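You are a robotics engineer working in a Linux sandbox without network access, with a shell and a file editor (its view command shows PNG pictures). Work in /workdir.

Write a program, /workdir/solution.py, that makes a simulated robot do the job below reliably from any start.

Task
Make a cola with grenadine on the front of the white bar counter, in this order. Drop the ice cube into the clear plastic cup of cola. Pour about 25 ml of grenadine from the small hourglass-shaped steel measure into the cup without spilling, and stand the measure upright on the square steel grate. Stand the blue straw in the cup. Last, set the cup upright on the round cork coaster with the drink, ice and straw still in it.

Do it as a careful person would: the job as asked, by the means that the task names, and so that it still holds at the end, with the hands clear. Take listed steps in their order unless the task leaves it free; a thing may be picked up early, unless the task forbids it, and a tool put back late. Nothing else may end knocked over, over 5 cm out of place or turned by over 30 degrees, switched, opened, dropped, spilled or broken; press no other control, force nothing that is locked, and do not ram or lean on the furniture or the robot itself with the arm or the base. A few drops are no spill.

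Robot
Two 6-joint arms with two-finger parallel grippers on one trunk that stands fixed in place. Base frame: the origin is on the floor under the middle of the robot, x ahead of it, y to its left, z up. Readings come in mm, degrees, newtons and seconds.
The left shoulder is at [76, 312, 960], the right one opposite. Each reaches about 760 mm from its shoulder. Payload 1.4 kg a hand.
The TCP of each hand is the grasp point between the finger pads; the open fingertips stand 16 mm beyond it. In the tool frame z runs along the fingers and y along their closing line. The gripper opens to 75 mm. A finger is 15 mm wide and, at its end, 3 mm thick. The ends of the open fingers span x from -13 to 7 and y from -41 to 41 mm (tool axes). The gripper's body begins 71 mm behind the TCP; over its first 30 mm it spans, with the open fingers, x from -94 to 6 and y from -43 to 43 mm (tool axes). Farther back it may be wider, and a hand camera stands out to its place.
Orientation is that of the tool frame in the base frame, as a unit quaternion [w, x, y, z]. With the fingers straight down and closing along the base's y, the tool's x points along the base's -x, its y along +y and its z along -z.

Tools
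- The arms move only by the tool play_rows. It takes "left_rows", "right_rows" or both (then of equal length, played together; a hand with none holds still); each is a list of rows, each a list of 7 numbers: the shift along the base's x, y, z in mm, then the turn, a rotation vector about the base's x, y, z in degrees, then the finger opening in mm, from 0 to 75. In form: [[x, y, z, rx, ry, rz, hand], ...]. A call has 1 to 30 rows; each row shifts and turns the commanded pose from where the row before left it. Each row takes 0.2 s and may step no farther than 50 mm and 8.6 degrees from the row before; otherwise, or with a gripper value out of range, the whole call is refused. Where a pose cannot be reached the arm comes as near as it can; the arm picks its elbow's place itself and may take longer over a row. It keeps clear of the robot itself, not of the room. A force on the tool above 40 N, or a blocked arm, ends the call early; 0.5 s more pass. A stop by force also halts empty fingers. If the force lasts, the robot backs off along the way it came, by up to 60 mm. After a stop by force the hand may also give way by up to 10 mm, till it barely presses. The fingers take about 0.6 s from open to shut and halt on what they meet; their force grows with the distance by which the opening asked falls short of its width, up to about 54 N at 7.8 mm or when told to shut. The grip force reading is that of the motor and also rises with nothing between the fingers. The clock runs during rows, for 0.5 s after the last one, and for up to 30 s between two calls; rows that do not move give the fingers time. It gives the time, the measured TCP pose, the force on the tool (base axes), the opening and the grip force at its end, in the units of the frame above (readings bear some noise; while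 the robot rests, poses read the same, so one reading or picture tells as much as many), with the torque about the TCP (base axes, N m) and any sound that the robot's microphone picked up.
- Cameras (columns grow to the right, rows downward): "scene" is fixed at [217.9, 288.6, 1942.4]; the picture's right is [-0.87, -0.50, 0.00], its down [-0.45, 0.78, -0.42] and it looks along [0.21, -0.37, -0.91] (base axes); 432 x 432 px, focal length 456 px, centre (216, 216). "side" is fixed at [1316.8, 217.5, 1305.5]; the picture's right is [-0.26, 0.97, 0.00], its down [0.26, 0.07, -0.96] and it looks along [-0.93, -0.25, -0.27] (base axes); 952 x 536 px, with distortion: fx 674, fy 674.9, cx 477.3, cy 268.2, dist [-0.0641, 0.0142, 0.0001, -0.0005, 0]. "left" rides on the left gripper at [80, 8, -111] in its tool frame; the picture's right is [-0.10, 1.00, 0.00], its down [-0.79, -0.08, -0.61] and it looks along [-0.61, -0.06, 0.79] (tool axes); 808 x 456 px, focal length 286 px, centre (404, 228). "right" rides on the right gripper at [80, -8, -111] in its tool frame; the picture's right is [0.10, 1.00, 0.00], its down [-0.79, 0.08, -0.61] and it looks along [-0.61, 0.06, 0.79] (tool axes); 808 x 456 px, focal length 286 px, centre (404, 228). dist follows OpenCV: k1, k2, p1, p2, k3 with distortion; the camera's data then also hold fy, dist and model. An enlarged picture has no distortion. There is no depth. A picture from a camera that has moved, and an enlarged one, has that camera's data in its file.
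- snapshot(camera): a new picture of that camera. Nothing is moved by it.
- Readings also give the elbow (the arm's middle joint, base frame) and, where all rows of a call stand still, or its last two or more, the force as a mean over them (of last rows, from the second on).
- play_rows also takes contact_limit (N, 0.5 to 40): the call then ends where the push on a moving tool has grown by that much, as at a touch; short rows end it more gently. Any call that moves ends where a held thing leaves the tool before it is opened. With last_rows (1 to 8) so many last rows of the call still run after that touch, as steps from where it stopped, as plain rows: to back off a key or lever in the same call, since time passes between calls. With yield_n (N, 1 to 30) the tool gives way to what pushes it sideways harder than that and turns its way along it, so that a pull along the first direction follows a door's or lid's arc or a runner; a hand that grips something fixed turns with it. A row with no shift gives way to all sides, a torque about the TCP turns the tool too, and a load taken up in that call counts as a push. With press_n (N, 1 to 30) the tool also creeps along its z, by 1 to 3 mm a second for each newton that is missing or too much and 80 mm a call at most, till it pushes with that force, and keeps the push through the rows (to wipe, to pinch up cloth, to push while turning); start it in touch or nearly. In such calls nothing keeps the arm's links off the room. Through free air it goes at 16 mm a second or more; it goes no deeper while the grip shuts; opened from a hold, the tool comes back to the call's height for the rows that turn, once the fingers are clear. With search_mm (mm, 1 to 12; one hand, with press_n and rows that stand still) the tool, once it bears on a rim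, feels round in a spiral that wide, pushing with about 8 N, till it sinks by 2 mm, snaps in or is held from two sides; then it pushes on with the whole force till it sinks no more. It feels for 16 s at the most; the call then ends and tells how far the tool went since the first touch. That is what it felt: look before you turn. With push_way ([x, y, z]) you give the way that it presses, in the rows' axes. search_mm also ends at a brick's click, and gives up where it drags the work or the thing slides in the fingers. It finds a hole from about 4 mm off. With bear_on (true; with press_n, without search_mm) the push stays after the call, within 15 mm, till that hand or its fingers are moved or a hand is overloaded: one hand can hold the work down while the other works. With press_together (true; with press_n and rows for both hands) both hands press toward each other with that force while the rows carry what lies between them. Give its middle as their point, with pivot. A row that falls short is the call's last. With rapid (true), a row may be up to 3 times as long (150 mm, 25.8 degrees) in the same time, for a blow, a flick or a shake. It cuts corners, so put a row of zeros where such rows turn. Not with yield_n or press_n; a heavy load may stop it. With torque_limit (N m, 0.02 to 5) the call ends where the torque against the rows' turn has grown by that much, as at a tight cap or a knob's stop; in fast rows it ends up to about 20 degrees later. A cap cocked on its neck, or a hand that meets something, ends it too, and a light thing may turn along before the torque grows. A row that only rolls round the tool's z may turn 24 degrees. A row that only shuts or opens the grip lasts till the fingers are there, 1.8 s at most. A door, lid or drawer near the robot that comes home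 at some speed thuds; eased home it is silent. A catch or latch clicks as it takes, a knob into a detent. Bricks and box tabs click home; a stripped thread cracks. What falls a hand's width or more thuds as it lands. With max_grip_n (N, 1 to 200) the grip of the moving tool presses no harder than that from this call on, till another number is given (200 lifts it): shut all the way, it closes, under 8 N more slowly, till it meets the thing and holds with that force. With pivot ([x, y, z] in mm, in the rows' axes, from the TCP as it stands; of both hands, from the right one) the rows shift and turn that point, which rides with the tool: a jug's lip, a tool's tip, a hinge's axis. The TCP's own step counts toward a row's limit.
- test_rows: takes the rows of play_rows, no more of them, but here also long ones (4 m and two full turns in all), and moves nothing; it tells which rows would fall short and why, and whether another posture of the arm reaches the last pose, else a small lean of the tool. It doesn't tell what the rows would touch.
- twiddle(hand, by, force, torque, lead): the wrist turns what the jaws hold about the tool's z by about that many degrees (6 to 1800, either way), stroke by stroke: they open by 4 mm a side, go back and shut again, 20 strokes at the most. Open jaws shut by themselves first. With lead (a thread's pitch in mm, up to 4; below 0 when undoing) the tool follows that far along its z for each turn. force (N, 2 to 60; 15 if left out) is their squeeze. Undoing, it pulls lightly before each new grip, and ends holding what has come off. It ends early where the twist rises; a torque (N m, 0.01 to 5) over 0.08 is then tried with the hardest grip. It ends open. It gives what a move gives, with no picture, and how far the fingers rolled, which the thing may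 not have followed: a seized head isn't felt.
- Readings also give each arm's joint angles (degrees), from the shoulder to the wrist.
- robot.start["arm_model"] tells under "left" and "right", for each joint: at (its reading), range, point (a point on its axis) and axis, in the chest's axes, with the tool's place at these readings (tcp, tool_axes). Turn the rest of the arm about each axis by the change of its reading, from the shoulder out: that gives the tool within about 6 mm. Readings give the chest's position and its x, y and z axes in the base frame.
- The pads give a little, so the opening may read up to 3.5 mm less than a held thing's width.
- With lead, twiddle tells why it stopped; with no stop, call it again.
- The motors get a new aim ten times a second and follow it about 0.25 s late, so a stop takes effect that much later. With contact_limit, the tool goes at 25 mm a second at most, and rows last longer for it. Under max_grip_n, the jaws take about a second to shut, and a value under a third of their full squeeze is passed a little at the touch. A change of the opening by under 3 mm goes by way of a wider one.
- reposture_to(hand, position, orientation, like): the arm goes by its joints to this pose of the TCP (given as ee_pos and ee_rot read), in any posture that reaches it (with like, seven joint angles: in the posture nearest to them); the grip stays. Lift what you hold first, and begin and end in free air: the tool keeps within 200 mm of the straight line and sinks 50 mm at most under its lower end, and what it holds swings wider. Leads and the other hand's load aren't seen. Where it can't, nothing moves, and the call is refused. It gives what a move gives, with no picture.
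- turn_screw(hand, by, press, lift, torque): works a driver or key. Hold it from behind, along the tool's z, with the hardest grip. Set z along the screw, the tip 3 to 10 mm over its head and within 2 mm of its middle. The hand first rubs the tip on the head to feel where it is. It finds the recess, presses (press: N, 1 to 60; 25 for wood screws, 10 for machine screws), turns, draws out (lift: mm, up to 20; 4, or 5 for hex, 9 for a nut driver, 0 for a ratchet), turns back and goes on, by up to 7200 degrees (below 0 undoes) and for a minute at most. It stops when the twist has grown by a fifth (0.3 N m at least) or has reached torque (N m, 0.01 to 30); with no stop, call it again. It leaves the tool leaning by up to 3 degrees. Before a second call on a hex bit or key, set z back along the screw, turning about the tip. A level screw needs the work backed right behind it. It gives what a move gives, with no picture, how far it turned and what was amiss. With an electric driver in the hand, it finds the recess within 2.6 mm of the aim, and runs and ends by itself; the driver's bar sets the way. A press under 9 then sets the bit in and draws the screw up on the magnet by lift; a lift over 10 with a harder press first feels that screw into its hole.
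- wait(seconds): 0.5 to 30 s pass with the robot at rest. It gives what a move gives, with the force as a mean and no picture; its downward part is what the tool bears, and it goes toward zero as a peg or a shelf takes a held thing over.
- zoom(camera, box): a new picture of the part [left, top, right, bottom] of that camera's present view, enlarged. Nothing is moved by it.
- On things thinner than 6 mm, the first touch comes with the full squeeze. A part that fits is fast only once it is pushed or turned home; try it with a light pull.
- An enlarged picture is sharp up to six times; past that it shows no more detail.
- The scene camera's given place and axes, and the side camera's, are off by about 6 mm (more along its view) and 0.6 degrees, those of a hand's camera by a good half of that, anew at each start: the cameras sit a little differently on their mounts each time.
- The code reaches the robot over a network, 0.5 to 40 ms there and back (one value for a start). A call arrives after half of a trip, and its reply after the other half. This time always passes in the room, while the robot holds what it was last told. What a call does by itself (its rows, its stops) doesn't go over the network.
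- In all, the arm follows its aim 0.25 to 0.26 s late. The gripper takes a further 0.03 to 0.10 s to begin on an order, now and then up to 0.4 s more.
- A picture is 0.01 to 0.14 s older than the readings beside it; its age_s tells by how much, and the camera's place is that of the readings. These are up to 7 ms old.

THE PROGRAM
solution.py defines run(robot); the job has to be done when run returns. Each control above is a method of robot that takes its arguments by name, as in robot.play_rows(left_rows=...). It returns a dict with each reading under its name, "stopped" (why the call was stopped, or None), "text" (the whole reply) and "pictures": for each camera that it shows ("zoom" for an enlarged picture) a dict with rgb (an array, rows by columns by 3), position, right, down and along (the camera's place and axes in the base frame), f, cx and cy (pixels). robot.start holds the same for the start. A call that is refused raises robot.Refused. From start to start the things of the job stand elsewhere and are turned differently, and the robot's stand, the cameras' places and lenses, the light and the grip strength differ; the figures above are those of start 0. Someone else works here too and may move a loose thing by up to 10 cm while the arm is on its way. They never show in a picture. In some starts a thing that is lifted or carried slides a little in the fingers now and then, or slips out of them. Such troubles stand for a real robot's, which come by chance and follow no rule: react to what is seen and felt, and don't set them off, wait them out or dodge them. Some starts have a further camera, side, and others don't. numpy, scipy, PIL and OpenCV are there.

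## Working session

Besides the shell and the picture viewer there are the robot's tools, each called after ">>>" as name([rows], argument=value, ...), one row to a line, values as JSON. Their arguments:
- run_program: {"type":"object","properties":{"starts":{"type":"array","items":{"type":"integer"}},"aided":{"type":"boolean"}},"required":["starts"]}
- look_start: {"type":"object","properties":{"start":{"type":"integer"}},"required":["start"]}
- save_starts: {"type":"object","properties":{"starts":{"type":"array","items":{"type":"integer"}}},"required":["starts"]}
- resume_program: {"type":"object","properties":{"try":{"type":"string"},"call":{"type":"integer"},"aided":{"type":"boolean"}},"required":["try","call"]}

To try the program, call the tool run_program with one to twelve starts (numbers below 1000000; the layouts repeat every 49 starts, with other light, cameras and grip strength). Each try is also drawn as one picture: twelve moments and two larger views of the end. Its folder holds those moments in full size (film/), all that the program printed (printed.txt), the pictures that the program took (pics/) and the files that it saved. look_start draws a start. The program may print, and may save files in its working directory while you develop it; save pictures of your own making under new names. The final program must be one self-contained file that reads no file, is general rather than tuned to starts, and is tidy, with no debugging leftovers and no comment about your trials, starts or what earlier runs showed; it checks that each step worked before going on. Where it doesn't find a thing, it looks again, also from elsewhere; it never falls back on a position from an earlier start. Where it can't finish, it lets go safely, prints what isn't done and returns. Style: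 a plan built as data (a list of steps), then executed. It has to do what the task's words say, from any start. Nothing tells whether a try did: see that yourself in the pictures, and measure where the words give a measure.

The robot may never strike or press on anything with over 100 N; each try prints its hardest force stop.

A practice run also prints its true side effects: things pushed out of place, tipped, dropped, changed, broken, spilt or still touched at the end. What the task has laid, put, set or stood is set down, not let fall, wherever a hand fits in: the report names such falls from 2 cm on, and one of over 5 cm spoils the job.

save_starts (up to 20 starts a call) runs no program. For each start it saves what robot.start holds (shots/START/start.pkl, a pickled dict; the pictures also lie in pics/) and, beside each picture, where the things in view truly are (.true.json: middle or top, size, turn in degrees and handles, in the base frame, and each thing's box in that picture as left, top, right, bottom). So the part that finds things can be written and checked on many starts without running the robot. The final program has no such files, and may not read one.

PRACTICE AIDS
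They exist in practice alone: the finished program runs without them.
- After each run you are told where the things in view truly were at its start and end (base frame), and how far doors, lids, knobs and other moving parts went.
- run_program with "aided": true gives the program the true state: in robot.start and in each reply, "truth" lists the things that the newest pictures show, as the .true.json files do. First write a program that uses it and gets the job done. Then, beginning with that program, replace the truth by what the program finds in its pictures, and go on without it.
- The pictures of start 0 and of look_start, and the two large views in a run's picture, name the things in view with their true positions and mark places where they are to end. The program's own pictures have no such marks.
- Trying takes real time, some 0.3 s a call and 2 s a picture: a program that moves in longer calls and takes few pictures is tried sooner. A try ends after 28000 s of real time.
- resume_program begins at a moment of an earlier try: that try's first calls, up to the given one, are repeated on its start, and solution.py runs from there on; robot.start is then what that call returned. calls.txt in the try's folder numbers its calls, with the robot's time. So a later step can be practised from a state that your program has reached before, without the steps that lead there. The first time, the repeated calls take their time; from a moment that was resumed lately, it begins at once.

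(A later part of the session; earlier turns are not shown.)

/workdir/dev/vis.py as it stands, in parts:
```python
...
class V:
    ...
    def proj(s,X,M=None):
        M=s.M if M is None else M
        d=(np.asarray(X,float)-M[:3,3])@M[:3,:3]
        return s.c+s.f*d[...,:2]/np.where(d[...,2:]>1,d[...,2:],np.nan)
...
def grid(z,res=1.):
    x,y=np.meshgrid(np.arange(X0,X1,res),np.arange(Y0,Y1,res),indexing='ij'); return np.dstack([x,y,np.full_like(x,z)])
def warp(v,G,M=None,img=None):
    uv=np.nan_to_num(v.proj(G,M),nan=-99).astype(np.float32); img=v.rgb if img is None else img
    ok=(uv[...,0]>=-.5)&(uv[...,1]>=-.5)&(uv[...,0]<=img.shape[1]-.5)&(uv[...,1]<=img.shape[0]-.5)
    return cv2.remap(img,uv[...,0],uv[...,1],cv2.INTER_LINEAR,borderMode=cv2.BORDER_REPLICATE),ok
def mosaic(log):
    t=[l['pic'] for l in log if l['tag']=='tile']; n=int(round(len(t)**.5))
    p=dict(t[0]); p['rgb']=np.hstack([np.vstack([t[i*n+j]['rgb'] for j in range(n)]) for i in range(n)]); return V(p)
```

```bash
cd /workdir; cat dev/align.py; cat dev/fit.py; cat dev/tile.py
```

```text
from vis import *
import json
from scipy.optimize import least_squares, minimize
def band(g,ok,s,k=3):
    w=ok.astype(np.float32); B=lambda a,s: cv2.GaussianBlur(a,(0,0),s)
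    d=B(g*w,s)/(B(w,s)+1e-4)-B(g*w,k*s)/(B(w,k*s)+1e-4)
    d=d*w
    return (d/np.sqrt(B(d*d,2*k*s)*2+ (0.012)**2)).astype(np.float32)
def gray(rgb): return np.log(rgb.astype(np.float32)@np.float32([.45,.4,.15])+4)
GP=np.array([[333,185],[352,195],[352,355],[405,355],[405,315],[480,312],[470,175],[492,172],[615,280],[665,340],[590,456],[250,456],[185,335]])
def gmask(h):
    m=np.ones((456,808),np.uint8); P=GP.copy()
    if h=='right': P[:,0]=807-P[:,0]
    cv2.fillPoly(m,[P],0); return m>0
def hull(v,c,r0,r1,h,M=None):
    a=np.linspace(0,6.28,20); P=np.vstack([np.c_[c[0]+r*np.cos(a),c[1]+r*np.sin(a),0*a+z] for r,z in((r0,900),(r1,900+h))])
    return v.proj(P,M)
def pert(M,x):
    x=np.atleast_2d(x); R=Rot.from_rotvec(np.radians(x[:,:3])).as_matrix()@M[:3,:3]
    return R,M[:3,3]+x[:,3:]
def samp(I,v,X,R,t):
    d=np.einsum('hnk,hkj->hnj',X[None]-t[:,None],R).astype(np.float32)
    uv=np.float32(v.c)+np.float32(v.f)*d[...,:2]/np.maximum(d[...,2:],1)
    return cv2.remap(I,uv[...,0],uv[...,1],cv2.INTER_CUBIC if len(t)<20 else cv2.INTER_LINEAR)
class Map:
    def __init__(s,m,things,region):
        s.m=m; s.things=things; s.G=grid(900.)
        A,ok=warp(m,s.G); s.A=A; H=np.full(ok.shape,900.,np.float32); G=s.G
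        def at(n): return G[...,:2]-things[n]['centre'][:2]
        H[np.linalg.norm(at('coaster'),axis=2)<56]=905.5
        q=at('drip tray grate')@Rz(things['drip tray grate']['yaw'])[:2,:2]; gr=np.abs(q).max(2)<85
        H[(np.abs(at('paper straw'))<[82,12]).all(2)]=903.5
        ok&=~gr
        ok&=np.linalg.norm(at('ice cube'),axis=2)>32
        for n,r0,r1,h in (('clear plastic cup',40,52,82),('spirit measure',32,32,88)):
            P=m.hit(hull(m,things[n]['centre'],r0,r1,h),900.)[:,:2]-[X0,Y0]; k=np.ones(ok.shape,np.uint8)
            cv2.fillConvexPoly(k,cv2.convexHull(P[:,::-1].astype(np.int32)),0); ok&=k>0
        ok&=region(G); s.ok=ok; s.H=H
        G2=G.copy(); G2[...,2]=H; s.A=warp(m,G2)[0]; s.g=gray(s.A)
    def render(s,v,M,h,pad):
        u,w=np.meshgrid(np.arange(808),np.arange(456)); uv=np.dstack([u,w])
        X=v.hit(uv,900.,M); f=lambda X:((X[...,1]-Y0).astype(np.float32),(X[...,0]-X0).astype(np.float32))
        z=cv2.remap(s.H,*f(X),cv2.INTER_NEAREST,borderValue=900); X=v.hit(uv,z[...,None],M)
        d=X-M[:3,3]; ok=(d@M[:3,2]>0)&(-d[...,2]>.25*np.linalg.norm(d,axis=2))&(cv2.remap(s.ok.astype(np.uint8),*f(X),cv2.INTER_NEAREST)>0)
        g=cv2.remap(cv2.GaussianBlur(s.g,(0,0),.5),*f(X),cv2.INTER_LINEAR)
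        k=gmask(h).astype(np.uint8)
        for n,r0,r1,hh in (('clear plastic cup',34,46,82),('spirit measure',26,26,88),('ice cube',22,22,26)):
            P=hull(v,s.things[n]['centre'],r0,r1,hh,M)
            if np.isfinite(P).all() and np.abs(P).max()<5000: cv2.fillConvexPoly(k,cv2.convexHull(P.astype(np.int32)),0)
        return g,ok&(k>0),X,(k>0)
    def align(s,v,h,M0,sig=np.array([3,3,3,8,8,8.]),rng=np.random.default_rng(0)):
        gi=gray(v.rgb); M=M0.copy(); C=np.diag(sig**2); tot=np.zeros(6)
        for sc,n,it in ((5,3000,4),(2.5,800,5),(1.2,300,6),(1.0,0,0)):
            g,ok,X,k=s.render(v,M,h,0); t=band(g,ok,sc); I=band(gi,gmask(h) if sc>2 else k,sc)
            idx=np.flatnonzero((np.abs(t)>.45)&(cv2.erode(ok.astype(np.uint8),np.ones((3,3)))>0))
            if len(idx)<50: return None
            idx=rng.choice(idx,min(len(idx),700 if n else 6000),replace=False); P=X.reshape(-1,3)[idx]; tv=t.ravel()[idx]
            mu=np.zeros(6)
            if n:
                for i in range(it):
                    x=rng.multivariate_normal(mu,C,n); sco=samp(I,v,P,*pert(M,x))@tv/(tv@tv)-.004*(((x+tot)/sig)**2).sum(1)
                    b=x[np.argsort(-sco)[:max(15,n//50)]]; mu=b.mean(0); C=np.cov(b.T)*1.3+np.diag(sig**2)*(.012*sc)**2
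            else:
                r=least_squares(lambda x: np.r_[samp(I,v,P,*pert(M,x))[0]-tv,(x+tot)/sig*1.],np.zeros(6),loss='soft_l1',f_scale=.3,diff_step=None,x_scale=sig,jac=lambda x: np.array([np.r_[(samp(I,v,P,*pert(M,x+e))[0]-samp(I,v,P,*pert(M,x-e))[0])/(2*e.sum()),e/e.sum()/sig] for e in np.diag(sig*.02)]).T)
                mu=r.x; sco=samp(I,v,P,*pert(M,mu))[0]@tv/(tv@tv); Hs=r.jac.T@r.jac
            R,tt=pert(M,mu); M=T(R[0],tt[0]); tot+=mu
        return M,float(sco),Hs,len(idx)
def region_of(things):
    sx=things['paper straw']['centre'][0]
    return lambda G:(G[...,0]>sx-80)&(G[...,0]<sx+310)
if __name__=='__main__':
    import sys
    d=pickle.load(open(sys.argv[1]+'/log.pkl','rb')); log=d['log']
    things={t['name']:t for t in d['start']['truth']}
    mp=Map(mosaic(log),things,region_of(things)); res=[]; ims=[]
    for l in [l for l in log if l['tag']=='cal']:
        v=V(l['pic']); h=l['cam']; r=mp.align(v,h,v.M)
        if r is None: continue
        M,sco,Hs,n=r; q=jq(l['read'],h); sd=np.sqrt(np.diag(np.linalg.inv(Hs)))
        print(h[0],np.round(q),f'{sco:.2f}',n,np.round(rvec(M[:3,:3]@v.M[:3,:3].T),1),np.round(M[:3,3]-v.M[:3,3],1),np.round([sd[:3].max(),sd[3:].max()],2))
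        res.append(dict(h=h,q=q,M0=v.M,M=M,sco=sco,H=Hs,tcp=pose(l['read'],h),cmd=l['cmd'][h]))
        g,ok,X,k=mp.render(v,M,h,0); im=v.rgb.copy(); im[band(g,ok,1.)<-.5]=(0,255,0); ims.append(cv2.resize(im,None,fx=.45,fy=.45,interpolation=cv2.INTER_AREA))
    pickle.dump(res,open(sys.argv[1]+'/al.pkl','wb'))
    ims=ims[::3][:15]; ims+=[ims[0]*0]*(15-len(ims))
    cv2.imwrite('a.png',np.vstack([np.hstack(ims[i:i+5]) for i in (0,5,10)])[...,::-1])
from vis import *
from scipy.optimize import least_squares
import sys
def E(x): return T(rv(x[:3]),x[3:])
MASS=[(1,[0,0,130],1.3),(2,[-40,0,130],1.0),(3,[0,0,40],.45),(4,[0,0,20],.4),(5,[0,0,80],.7)]
AX=[2,1,1,1,0,2]
def torque(q,h):
    F=fk(q,h,True); tau=np.zeros(6); s=1 if h=='right' else -1
    for j in range(6):
        ax=F[j][:3,AX[j]]*(s if j in(0,4,5) else 1)
        for k,c,m in MASS:
            if k>=j: tau[j]+=ax@np.cross(F[k][:3,:3]@c+F[k][:3,3]-F[j][:3,3],[0,0,-9.81*m])/1000
    return tau
for run in sys.argv[1:]:
  res=[r for r in pickle.load(open(run+'/al.pkl','rb')) if r['sco']>.72]
  for r in res:
    r['q']=ik(r['tcp'],r['h']); r['C']=np.linalg.inv(r['tcp'])@r['M0']; r['tau']=torque(r['q'],r['h']); r['d']=ik(r['cmd'],r['h'])-r['q']
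    r['W']=np.linalg.cholesky(np.linalg.inv(np.linalg.inv(r['H'])*4+np.diag([.05]*3+[.3]*3)**2)).T
  for model in ('off','off+grav','off+grav+bl'):
    def resid(x,raw=False):
        out=[]; S=T(np.eye(3),[500,0,900])@E(x[:6])@T(np.eye(3),[-500,0,-900]); sc=1+x[6]/100
        for r in res:
            o=7+(24 if r['h']=='left' else 0); p=x[o:o+24]
            q=r['q']+p[:6]+(p[12:18]*r['tau'] if 'grav' in model else 0)+(p[18:]*np.tanh(r['d']/.1) if 'bl' in model else 0)
            M=S@fk(q,r['h'])@r['C']@E(p[6:12]); M[:3,3]=(M[:3,3]-[500,0,900])*sc+[500,0,900]
            e=np.r_[rvec(M[:3,:3]@r['M'][:3,:3].T),M[:3,3]-r['M'][:3,3]]; out.append(e if raw else r['W']@e)
        if raw: return np.array(out)
        pr=np.r_[[.6]*3,[12]*3,1,np.tile(np.r_[[3]*6,[.4]*3,[4]*3,[1]*6,[.5]*6],2)]
        return np.r_[np.ravel(out),x/pr]
    r=least_squares(resid,np.zeros(55),loss='soft_l1'); x=r.x; e=resid(x,True)
    np.set_printoptions(precision=2,suppress=True,linewidth=200)
    print(run,model,len(res),'cost',round(r.cost),'rms',e.std(0),'mad',np.median(np.abs(e),0)*1.48); print('  scene',x[:7])
    for o in (7,31): print('  off',x[o:o+6],'cam',x[o+6:o+12],'\n     grav',x[o+12:o+18],'bl',x[o+18:o+24])
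import sys
from PIL import Image, ImageDraw
# usage: tile.py out cols scale files...
out=sys.argv[1]; cols=int(sys.argv[2]); sc=float(sys.argv[3]); ims=[]
for f in sys.argv[4:]:
    im=Image.open(f).convert('RGB')
    if sc>20: k=sc/im.width
    else: k=sc
    im=im.resize((int(im.width*k),int(im.height*k)),Image.LANCZOS)
    ImageDraw.Draw(im).text((3,3),'/'.join(f.split('/')[-3:]),fill=(255,255,0)); ims.append(im)
w=max(i.width for i in ims);h=max(i.height for i in ims)
M=Image.new('RGB',(w*cols,h*((len(ims)+cols-1)//cols)))
for k,i in enumerate(ims): M.paste(i,(k%cols*w,k//cols*h))
M.save(out)
```

View /workdir/start0/pics/000_side.png

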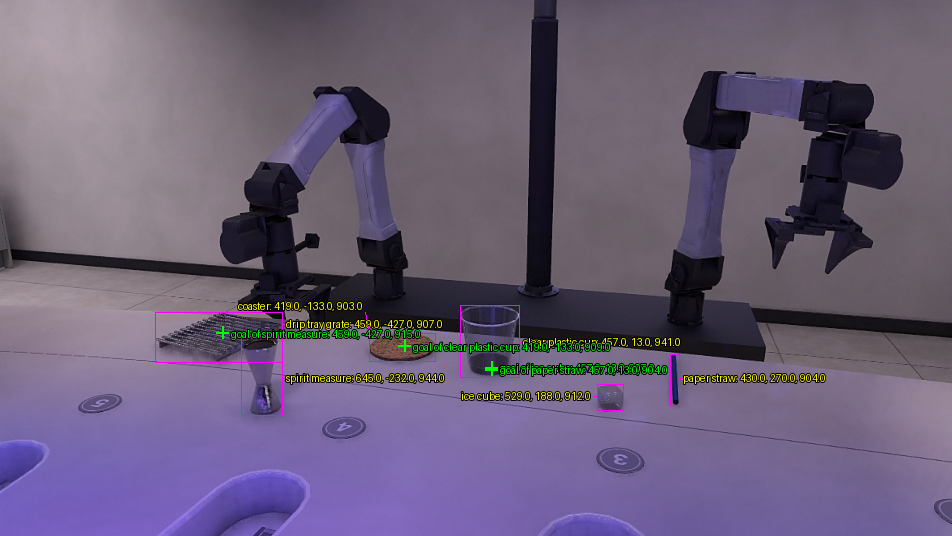

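```bash
cd /workdir/dev; cat > t6.py <<'E'
from vis import *
import glob
ims=[]
for d in sorted(glob.glob('../runs/008_*'))[:6]:
    L=pickle.load(open(d+'/log.pkl','rb')); m=mosaic(L['log'])
    A,ok=warp(m,grid(900.)); ims.append(cv2.resize(A[50:750,200:1300],None,fx=.6,fy=.6,interpolation=cv2.INTER_AREA))
cv2.imwrite('a.png',np.vstack([np.hstack(ims[i:i+2]) for i in (0,2,4)])[...,::-1])
E
python t6.py; python -c "
import numpy as np
np.set_printoptions(linewidth=200,suppress=True)
L=np.load('layouts.npy')
for i,l in enumerate(L): print(i,' | '.join('%4d %4d'%(a[0],a[1]) for a in l), int(l[0][2]), int(l[3][2]))
"
```

```text
0  529  188 |  457   13 |  645 -232 |  459 -427 |  430  270 |  419 -133 29 -10
1  661  227 |  653  101 |  657  -92 |  523 -269 |  530  370 |  519   -1 -36 -94
2  583  139 |  491   23 |  649 -133 |  495 -335 |  430  320 |  426 -124 63 5
3  516  387 |  618  204 |  577    7 |  576 -188 |  430  470 |  435   34 -45 120
4  420  191 |  496  104 |  662 -278 |  432 -411 |  430  270 |  515 -157 -46 -113
5  519  112 |  493  -27 |  575 -220 |  468 -367 |  430  270 |  422 -182 51 -161
6  544  238 |  463   99 |  576  -64 |  554 -295 |  430  270 |  452 -140 142 103
7  613  181 |  590  -22 |  686 -172 |  494 -305 |  430  270 |  467 -119 -135 -85
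8  573  -48 |  562 -135 |  522 -245 |  648 -382 |  430  220 |  394 -223 -80 -8
9  490  199 |  576   37 |  670 -194 |  597 -312 |  430  270 |  475 -173 -54 0
10  545   26 |  452  -41 |  657 -221 |  483 -476 |  430  220 |  498 -266 86 157
11  626  142 |  639  -73 |  663 -345 |  415 -455 |  430  170 |  382 -229 -152 -11
12  424  152 |  472   60 |  564 -135 |  567 -415 |  430  270 |  444 -172 -92 116
13  659  107 |  557  -67 |  652 -285 |  508 -414 |  430  170 |  416 -171 -80 28
14  594  192 |  578   69 |  581  -78 |  639 -343 |  430  270 |  448  -77 -80 63
15  605   79 |  488  -14 |  577  -29 |  527 -422 |  430  270 |  583 -142 152 121
16  695  161 |  592  124 |  714 -299 |  544 -396 |  530  270 |  550 -121 125 -167
17  399  151 |  575   52 |  657 -239 |  530 -424 |  430  270 |  486 -118 28 0
18  675  363 |  473  327 |  589   50 |  658 -121 |  430  470 |  468   81 67 128
19  629   -9 |  498   13 |  692 -170 |  638 -288 |  530  270 |  564 -122 -41 173
20  399  262 |  502   80 |  679 -121 |  523 -252 |  430  370 |  568  -49 -87 -8
21  582  215 |  507   32 |  563 -121 |  562 -330 |  430  270 |  436 -102 -148 153
22  511  196 |  529   65 |  665 -181 |  549 -317 |  430  270 |  533  -63 -64 128
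23  425  219 |  575  -16 |  519 -182 |  556 -310 |  430  270 |  395 -121 -146 -84
24  744   63 |  641  174 |  648  -11 |  640 -393 |  580  320 |  545  -84 98 40
25  607   22 |  525  -98 |  570 -214 |  589 -404 |  430  170 |  382 -138 153 -19
26  517   78 |  601  -64 |  672 -193 |  524 -452 |  430  270 |  463 -147 50 -2
27  591  241 |  473   35 |  590 -125 |  620 -301 |  430  270 |  399 -117 -12 -54
28  641  -23 |  440  -22 |  610 -236 |  482 -383 |  430  170 |  501 -158 162 -21
29  595   16 |  436  -37 |  640  -57 |  621 -309 |  430  270 |  434 -149 116 38
30  545  213 |  523  -15 |  711  -56 |  579 -329 |  530  270 |  546 -149 50 140
31  408  206 |  640  118 |  642 -161 |  493 -301 |  430  370 |  422  -23 -2 -147
32  421   65 |  547   29 |  655 -236 |  435 -278 |  430  270 |  551 -109 -137 -76
33  753  192 |  554  241 |  620   68 |  815 -140 |  580  420 |  531  -32 -150 74
34  714  330 |  524  298 |  730  250 |  711    5 |  530  570 |  510  123 -76 36
35  427  -24 |  459 -116 |  670 -340 |  514 -451 |  430  170 |  490 -265 -88 35
36  707  256 |  523   33 |  712 -160 |  691 -358 |  530  270 |  493 -205 -80 -59
37  626  -54 |  499 -132 |  596 -363 |  447 -488 |  380  120 |  346 -192 96 168
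38  668  -83 |  555  -76 |  695 -259 |  515 -388 |  530  170 |  502 -217 63 153
39  756  -11 |  553    7 |  643 -158 |  661 -502 |  580  220 |  543 -242 -158 73
40  513  150 |  556   19 |  664  -69 |  603 -303 |  430  270 |  423 -161 -42 125
41  612  350 |  531  218 |  708   62 |  621 -249 |  580  420 |  541   41 -112 80
42  463  187 |  437   34 |  566 -134 |  625 -305 |  430  270 |  394 -160 124 123
43  635  153 |  599  -29 |  635 -161 |  521 -385 |  430  270 |  409  -65 72 180
44  460    8 |  533   11 |  647 -194 |  476 -389 |  430  270 |  520 -178 124 -118
45  632   53 |  568  -84 |  452 -345 |  589 -421 |  430  170 |  398 -173 46 138
46  720   53 |  563   64 |  720 -104 |  700 -319 |  580  320 |  548 -100 13 155
47  483  118 |  485  -58 |  457 -358 |  587 -474 |  430  170 |  580 -190 -49 110
48  631   59 |  553   32 |  708 -196 |  614 -375 |  580  320 |  574 -133 -90 69
```

View /workdir/dev/a.png

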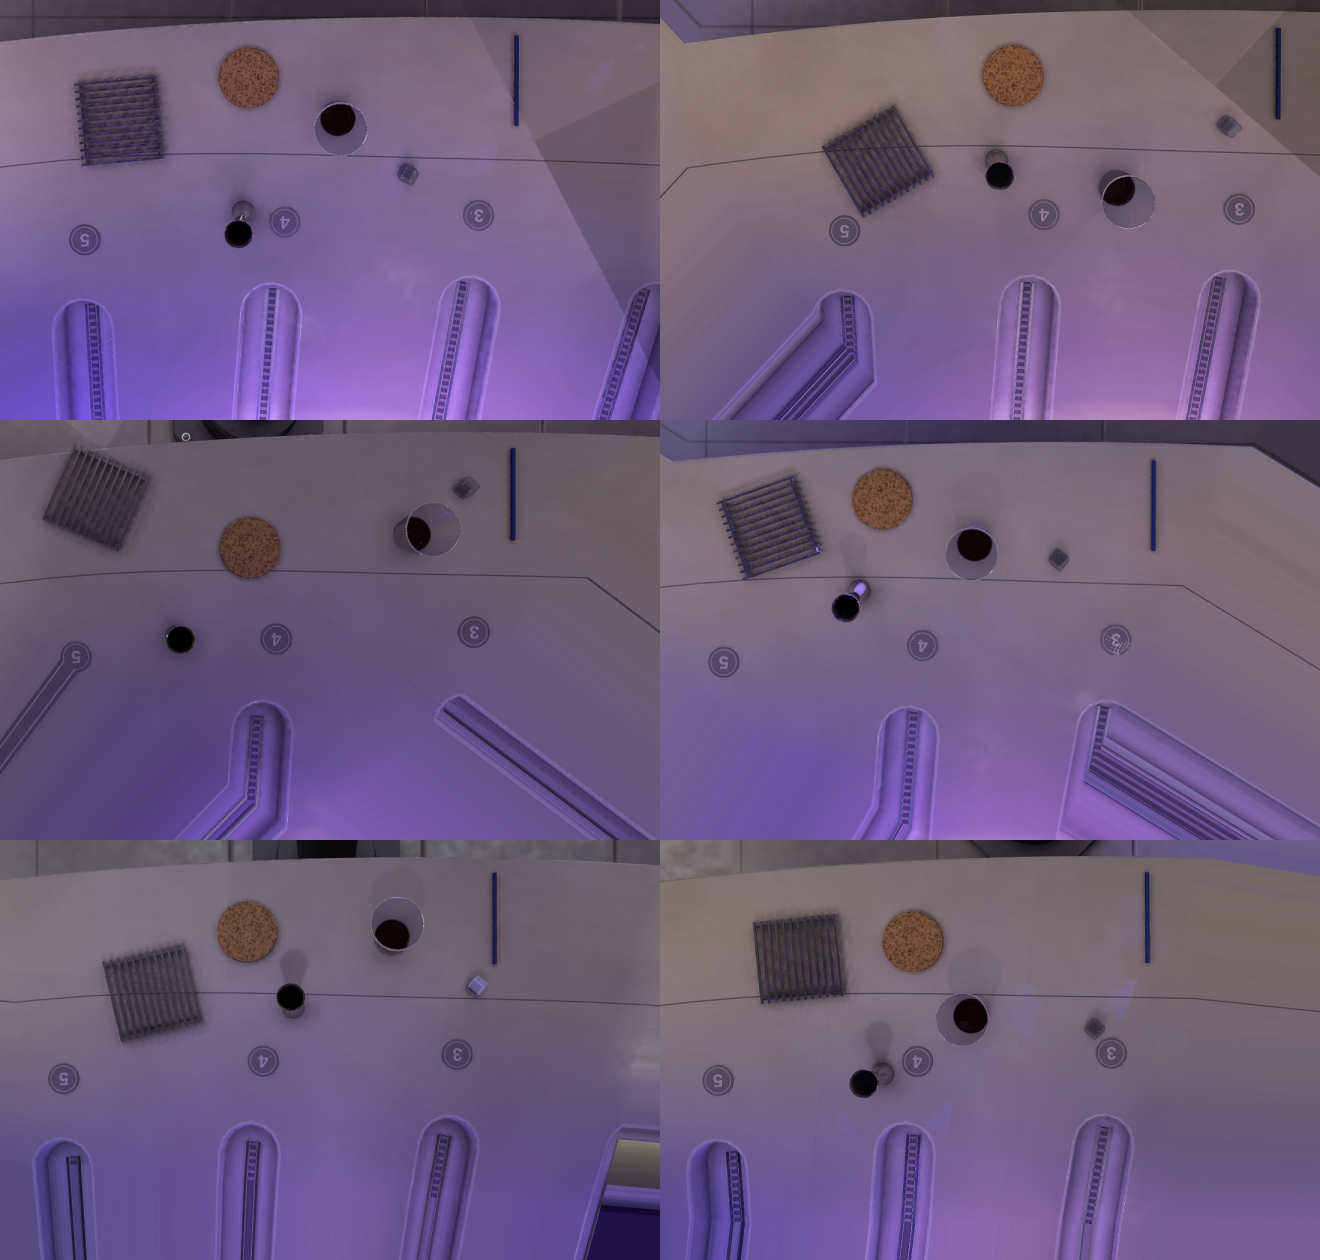

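```bash
cd /workdir/dev; cat > t6.py <<'E'
from vis import *
import glob
ims=[];D=[]
for d in sorted(glob.glob('../runs/00[789]_*')):
    L=pickle.load(open(d+'/log.pkl','rb')); m=mosaic(L['log']); th={t['name']:t for t in L['start']['truth']}
    D.append((d,m.rgb,m.f,m.c,m.M,th))
    u=m.proj(th['ice cube']['centre']).astype(int); c=cv2.getRectSubPix(m.rgb,(90,90),tuple(map(float,u))); ims.append(cv2.resize(c,None,fx=1.6,fy=1.6,interpolation=cv2.INTER_CUBIC))
    print(d[-3:],np.round(m.M[:3,3]),round(m.f),end='; ')
ims+=[ims[0]*0]*(27-len(ims))
cv2.imwrite('a.png',np.vstack([np.hstack(ims[i:i+9]) for i in (0,9,18)])[...,::-1])
pickle.dump(D,open('mos.pkl','wb'))
E
python t6.py
```

```text
Traceback (most recent call last):
  File "/workdir/dev/t6.py", line 5, in <module>
    L=pickle.load(open(d+'/log.pkl','rb')); m=mosaic(L['log']); th={t['name']:t for t in L['start']['truth']}
                  ~~~~^^^^^^^^^^^^^^^^^^^
FileNotFoundError: [Errno 2] No such file or directory: '../runs/007_start0/log.pkl'
```

View /workdir/dev/a.png

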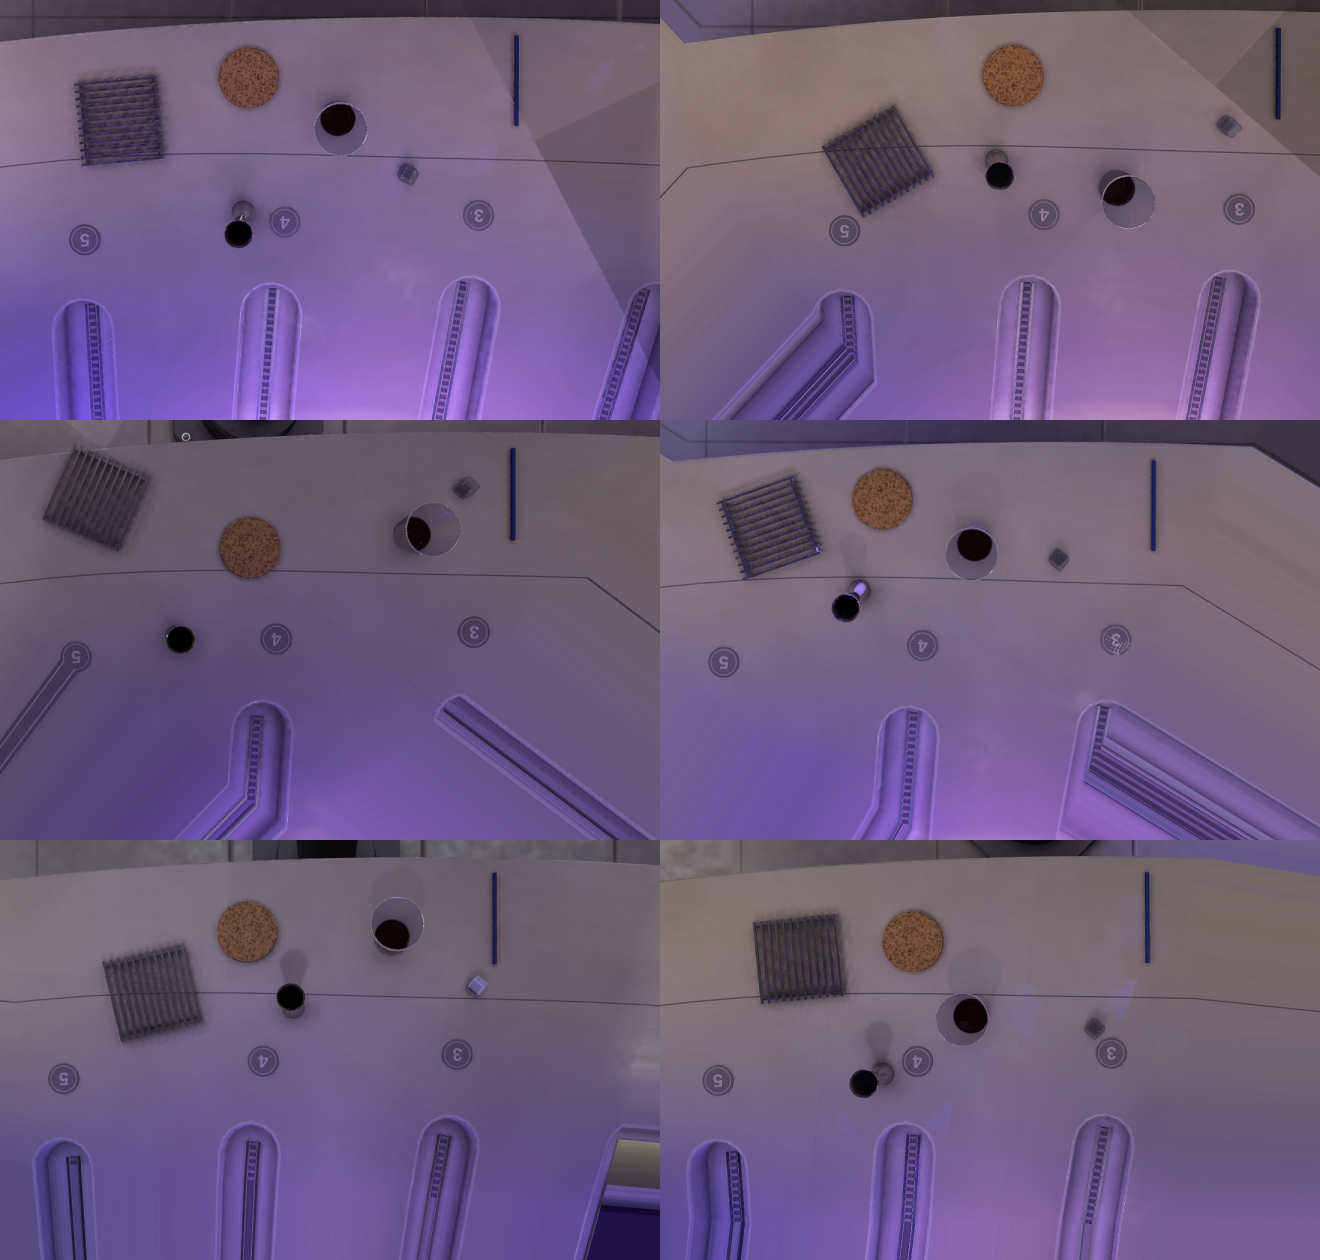

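```bash
cd /workdir/dev; sed -i "s#sorted(glob.glob('../runs/00\[789\]_\*'))#[f[:-8] for f in sorted(glob.glob('../runs/00[789]_*/log.pkl'))]#" t6.py; rm a.png; python t6.py
```

```text
rt7 [ 396.  -50. 1975.] 1060; rt8 [ 237. -114. 2007.] 1224; 100 [ 244.  -50. 1964.] 1064; 101 [ 302.  -56. 1943.] 1264; 102 [ 612. -351. 1943.] 1261; 103 [ 247.   47. 1999.] 1762; 104 [ 760.  -14. 1931.] 1257; 105 [ 504.  180. 1970.] 1527; 106 [ 160. -199. 1977.] 1198; 107 [ 149.  209. 1923.] 1469; 108 [ 237. -310. 1981.] 1318; 109 [ 174. -257. 1956.] 1273; 110 [ 355.  209. 2037.] 1382; 111 [ 492.  120. 1979.] 1531; 113 [  65.  -45. 1970.] 1022; 114 [ 546.  -12. 1975.] 1302; 116 [ 497.  -11. 1964.] 1219; 122 [ 718. -308. 1935.] 1292; 127 [ 493. -165. 2014.] 1093; 131 [ 934.  130. 1882.] 1413; 132 [ 407.   34. 1981.] 1573; 135 [ 735. -181. 1925.] 1176; 137 [ 580. -247. 2009.] 1231; 139 [ 780.  -67. 1979.] 1207; 142 [ 338.  334. 1950.] 1343; 143 [ 258.   99. 2018.] 1500; 
```

View /workdir/dev/a.png

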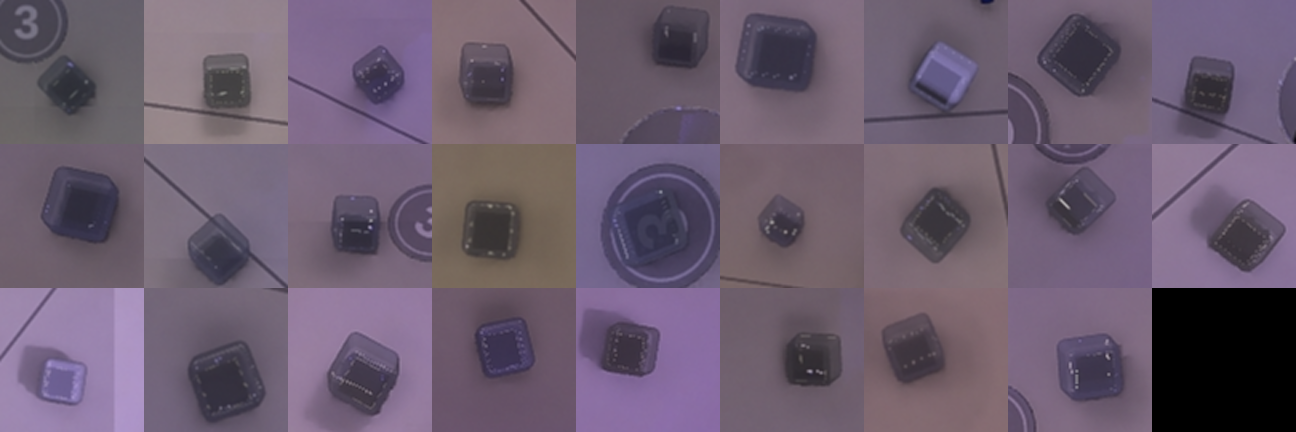

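```bash
cd /workdir/dev; cat > t7.py <<'E'
from vis import *
import glob
rows={'spirit measure':[], 'clear plastic cup':[]}
for d in sorted(glob.glob('../runs/008_*/log.pkl'))[:12]:
    L=pickle.load(open(d,'rb')); th={t['name']:t for t in L['start']['truth']}
    for l in L['log']:
        if l['tag'] in rows:
            v=V(l['pic']); c=np.array(th[l['tag']]['centre'],float); dd=c-v.M[:3,3]; e=np.array([dd[1],-dd[0],0]); e/=np.linalg.norm(e)
            k=4; w=45 if 'meas' in l['tag'] else 65
            a,z=np.meshgrid(np.arange(-w,w,1/k),np.arange(65,-65,-1/k)); G=c+a[...,None]*e+z[...,None]*np.array([0,0,1.])
            im=warp(v,G)[0]; im=np.uint8(np.clip((im/255.)**.7*330,0,255)); el=np.degrees(np.arctan2(-dd[2],np.hypot(*dd[:2])))
            cv2.putText(im,f'{d[-11:-8]} el{el:.0f} {v.f/np.linalg.norm(dd):.1f}',(3,14),0,.5,(255,255,0)); rows[l['tag']].append((v.f/np.linalg.norm(dd),el,im))
print([(round(a,1),round(b)) for a,b,_ in rows['spirit measure']], th['spirit measure'],th['clear plastic cup'])
m=sorted(rows['spirit measure'],key=lambda r:r[1]); c=sorted(rows['clear plastic cup'],key=lambda r:r[1])
cv2.imwrite('a.png',np.hstack([m[0][2],m[1][2],m[-1][2],c[0][2]])[...,::-1])
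E
rm a.png; python t7.py
```

```text
[(np.float64(4.8), 17), (np.float64(4.9), 36), (np.float64(4.5), 29), (np.float64(3.5), 23), (np.float64(4.9), 28), (np.float64(3.9), 27), (np.float64(4.1), 22), (np.float64(3.9), 25), (np.float64(3.9), 27), (np.float64(5.4), 45), (np.float64(4.4), 33), (np.float64(4.0), 22)] {'name': 'spirit measure', 'centre': [652.0, -285.0, 944.0], 'size': [44.0, 42.0, 88.0], 'yaw': -153.0, 'tilt': 0, 'foot_top_z': [900.0, 988.0]} {'name': 'clear plastic cup', 'centre': [557.0, -67.0, 941.0], 'size': [82.0, 80.0, 82.0], 'yaw': -21.0, 'tilt': 0, 'foot_top_z': [900.0, 982.0]}
```

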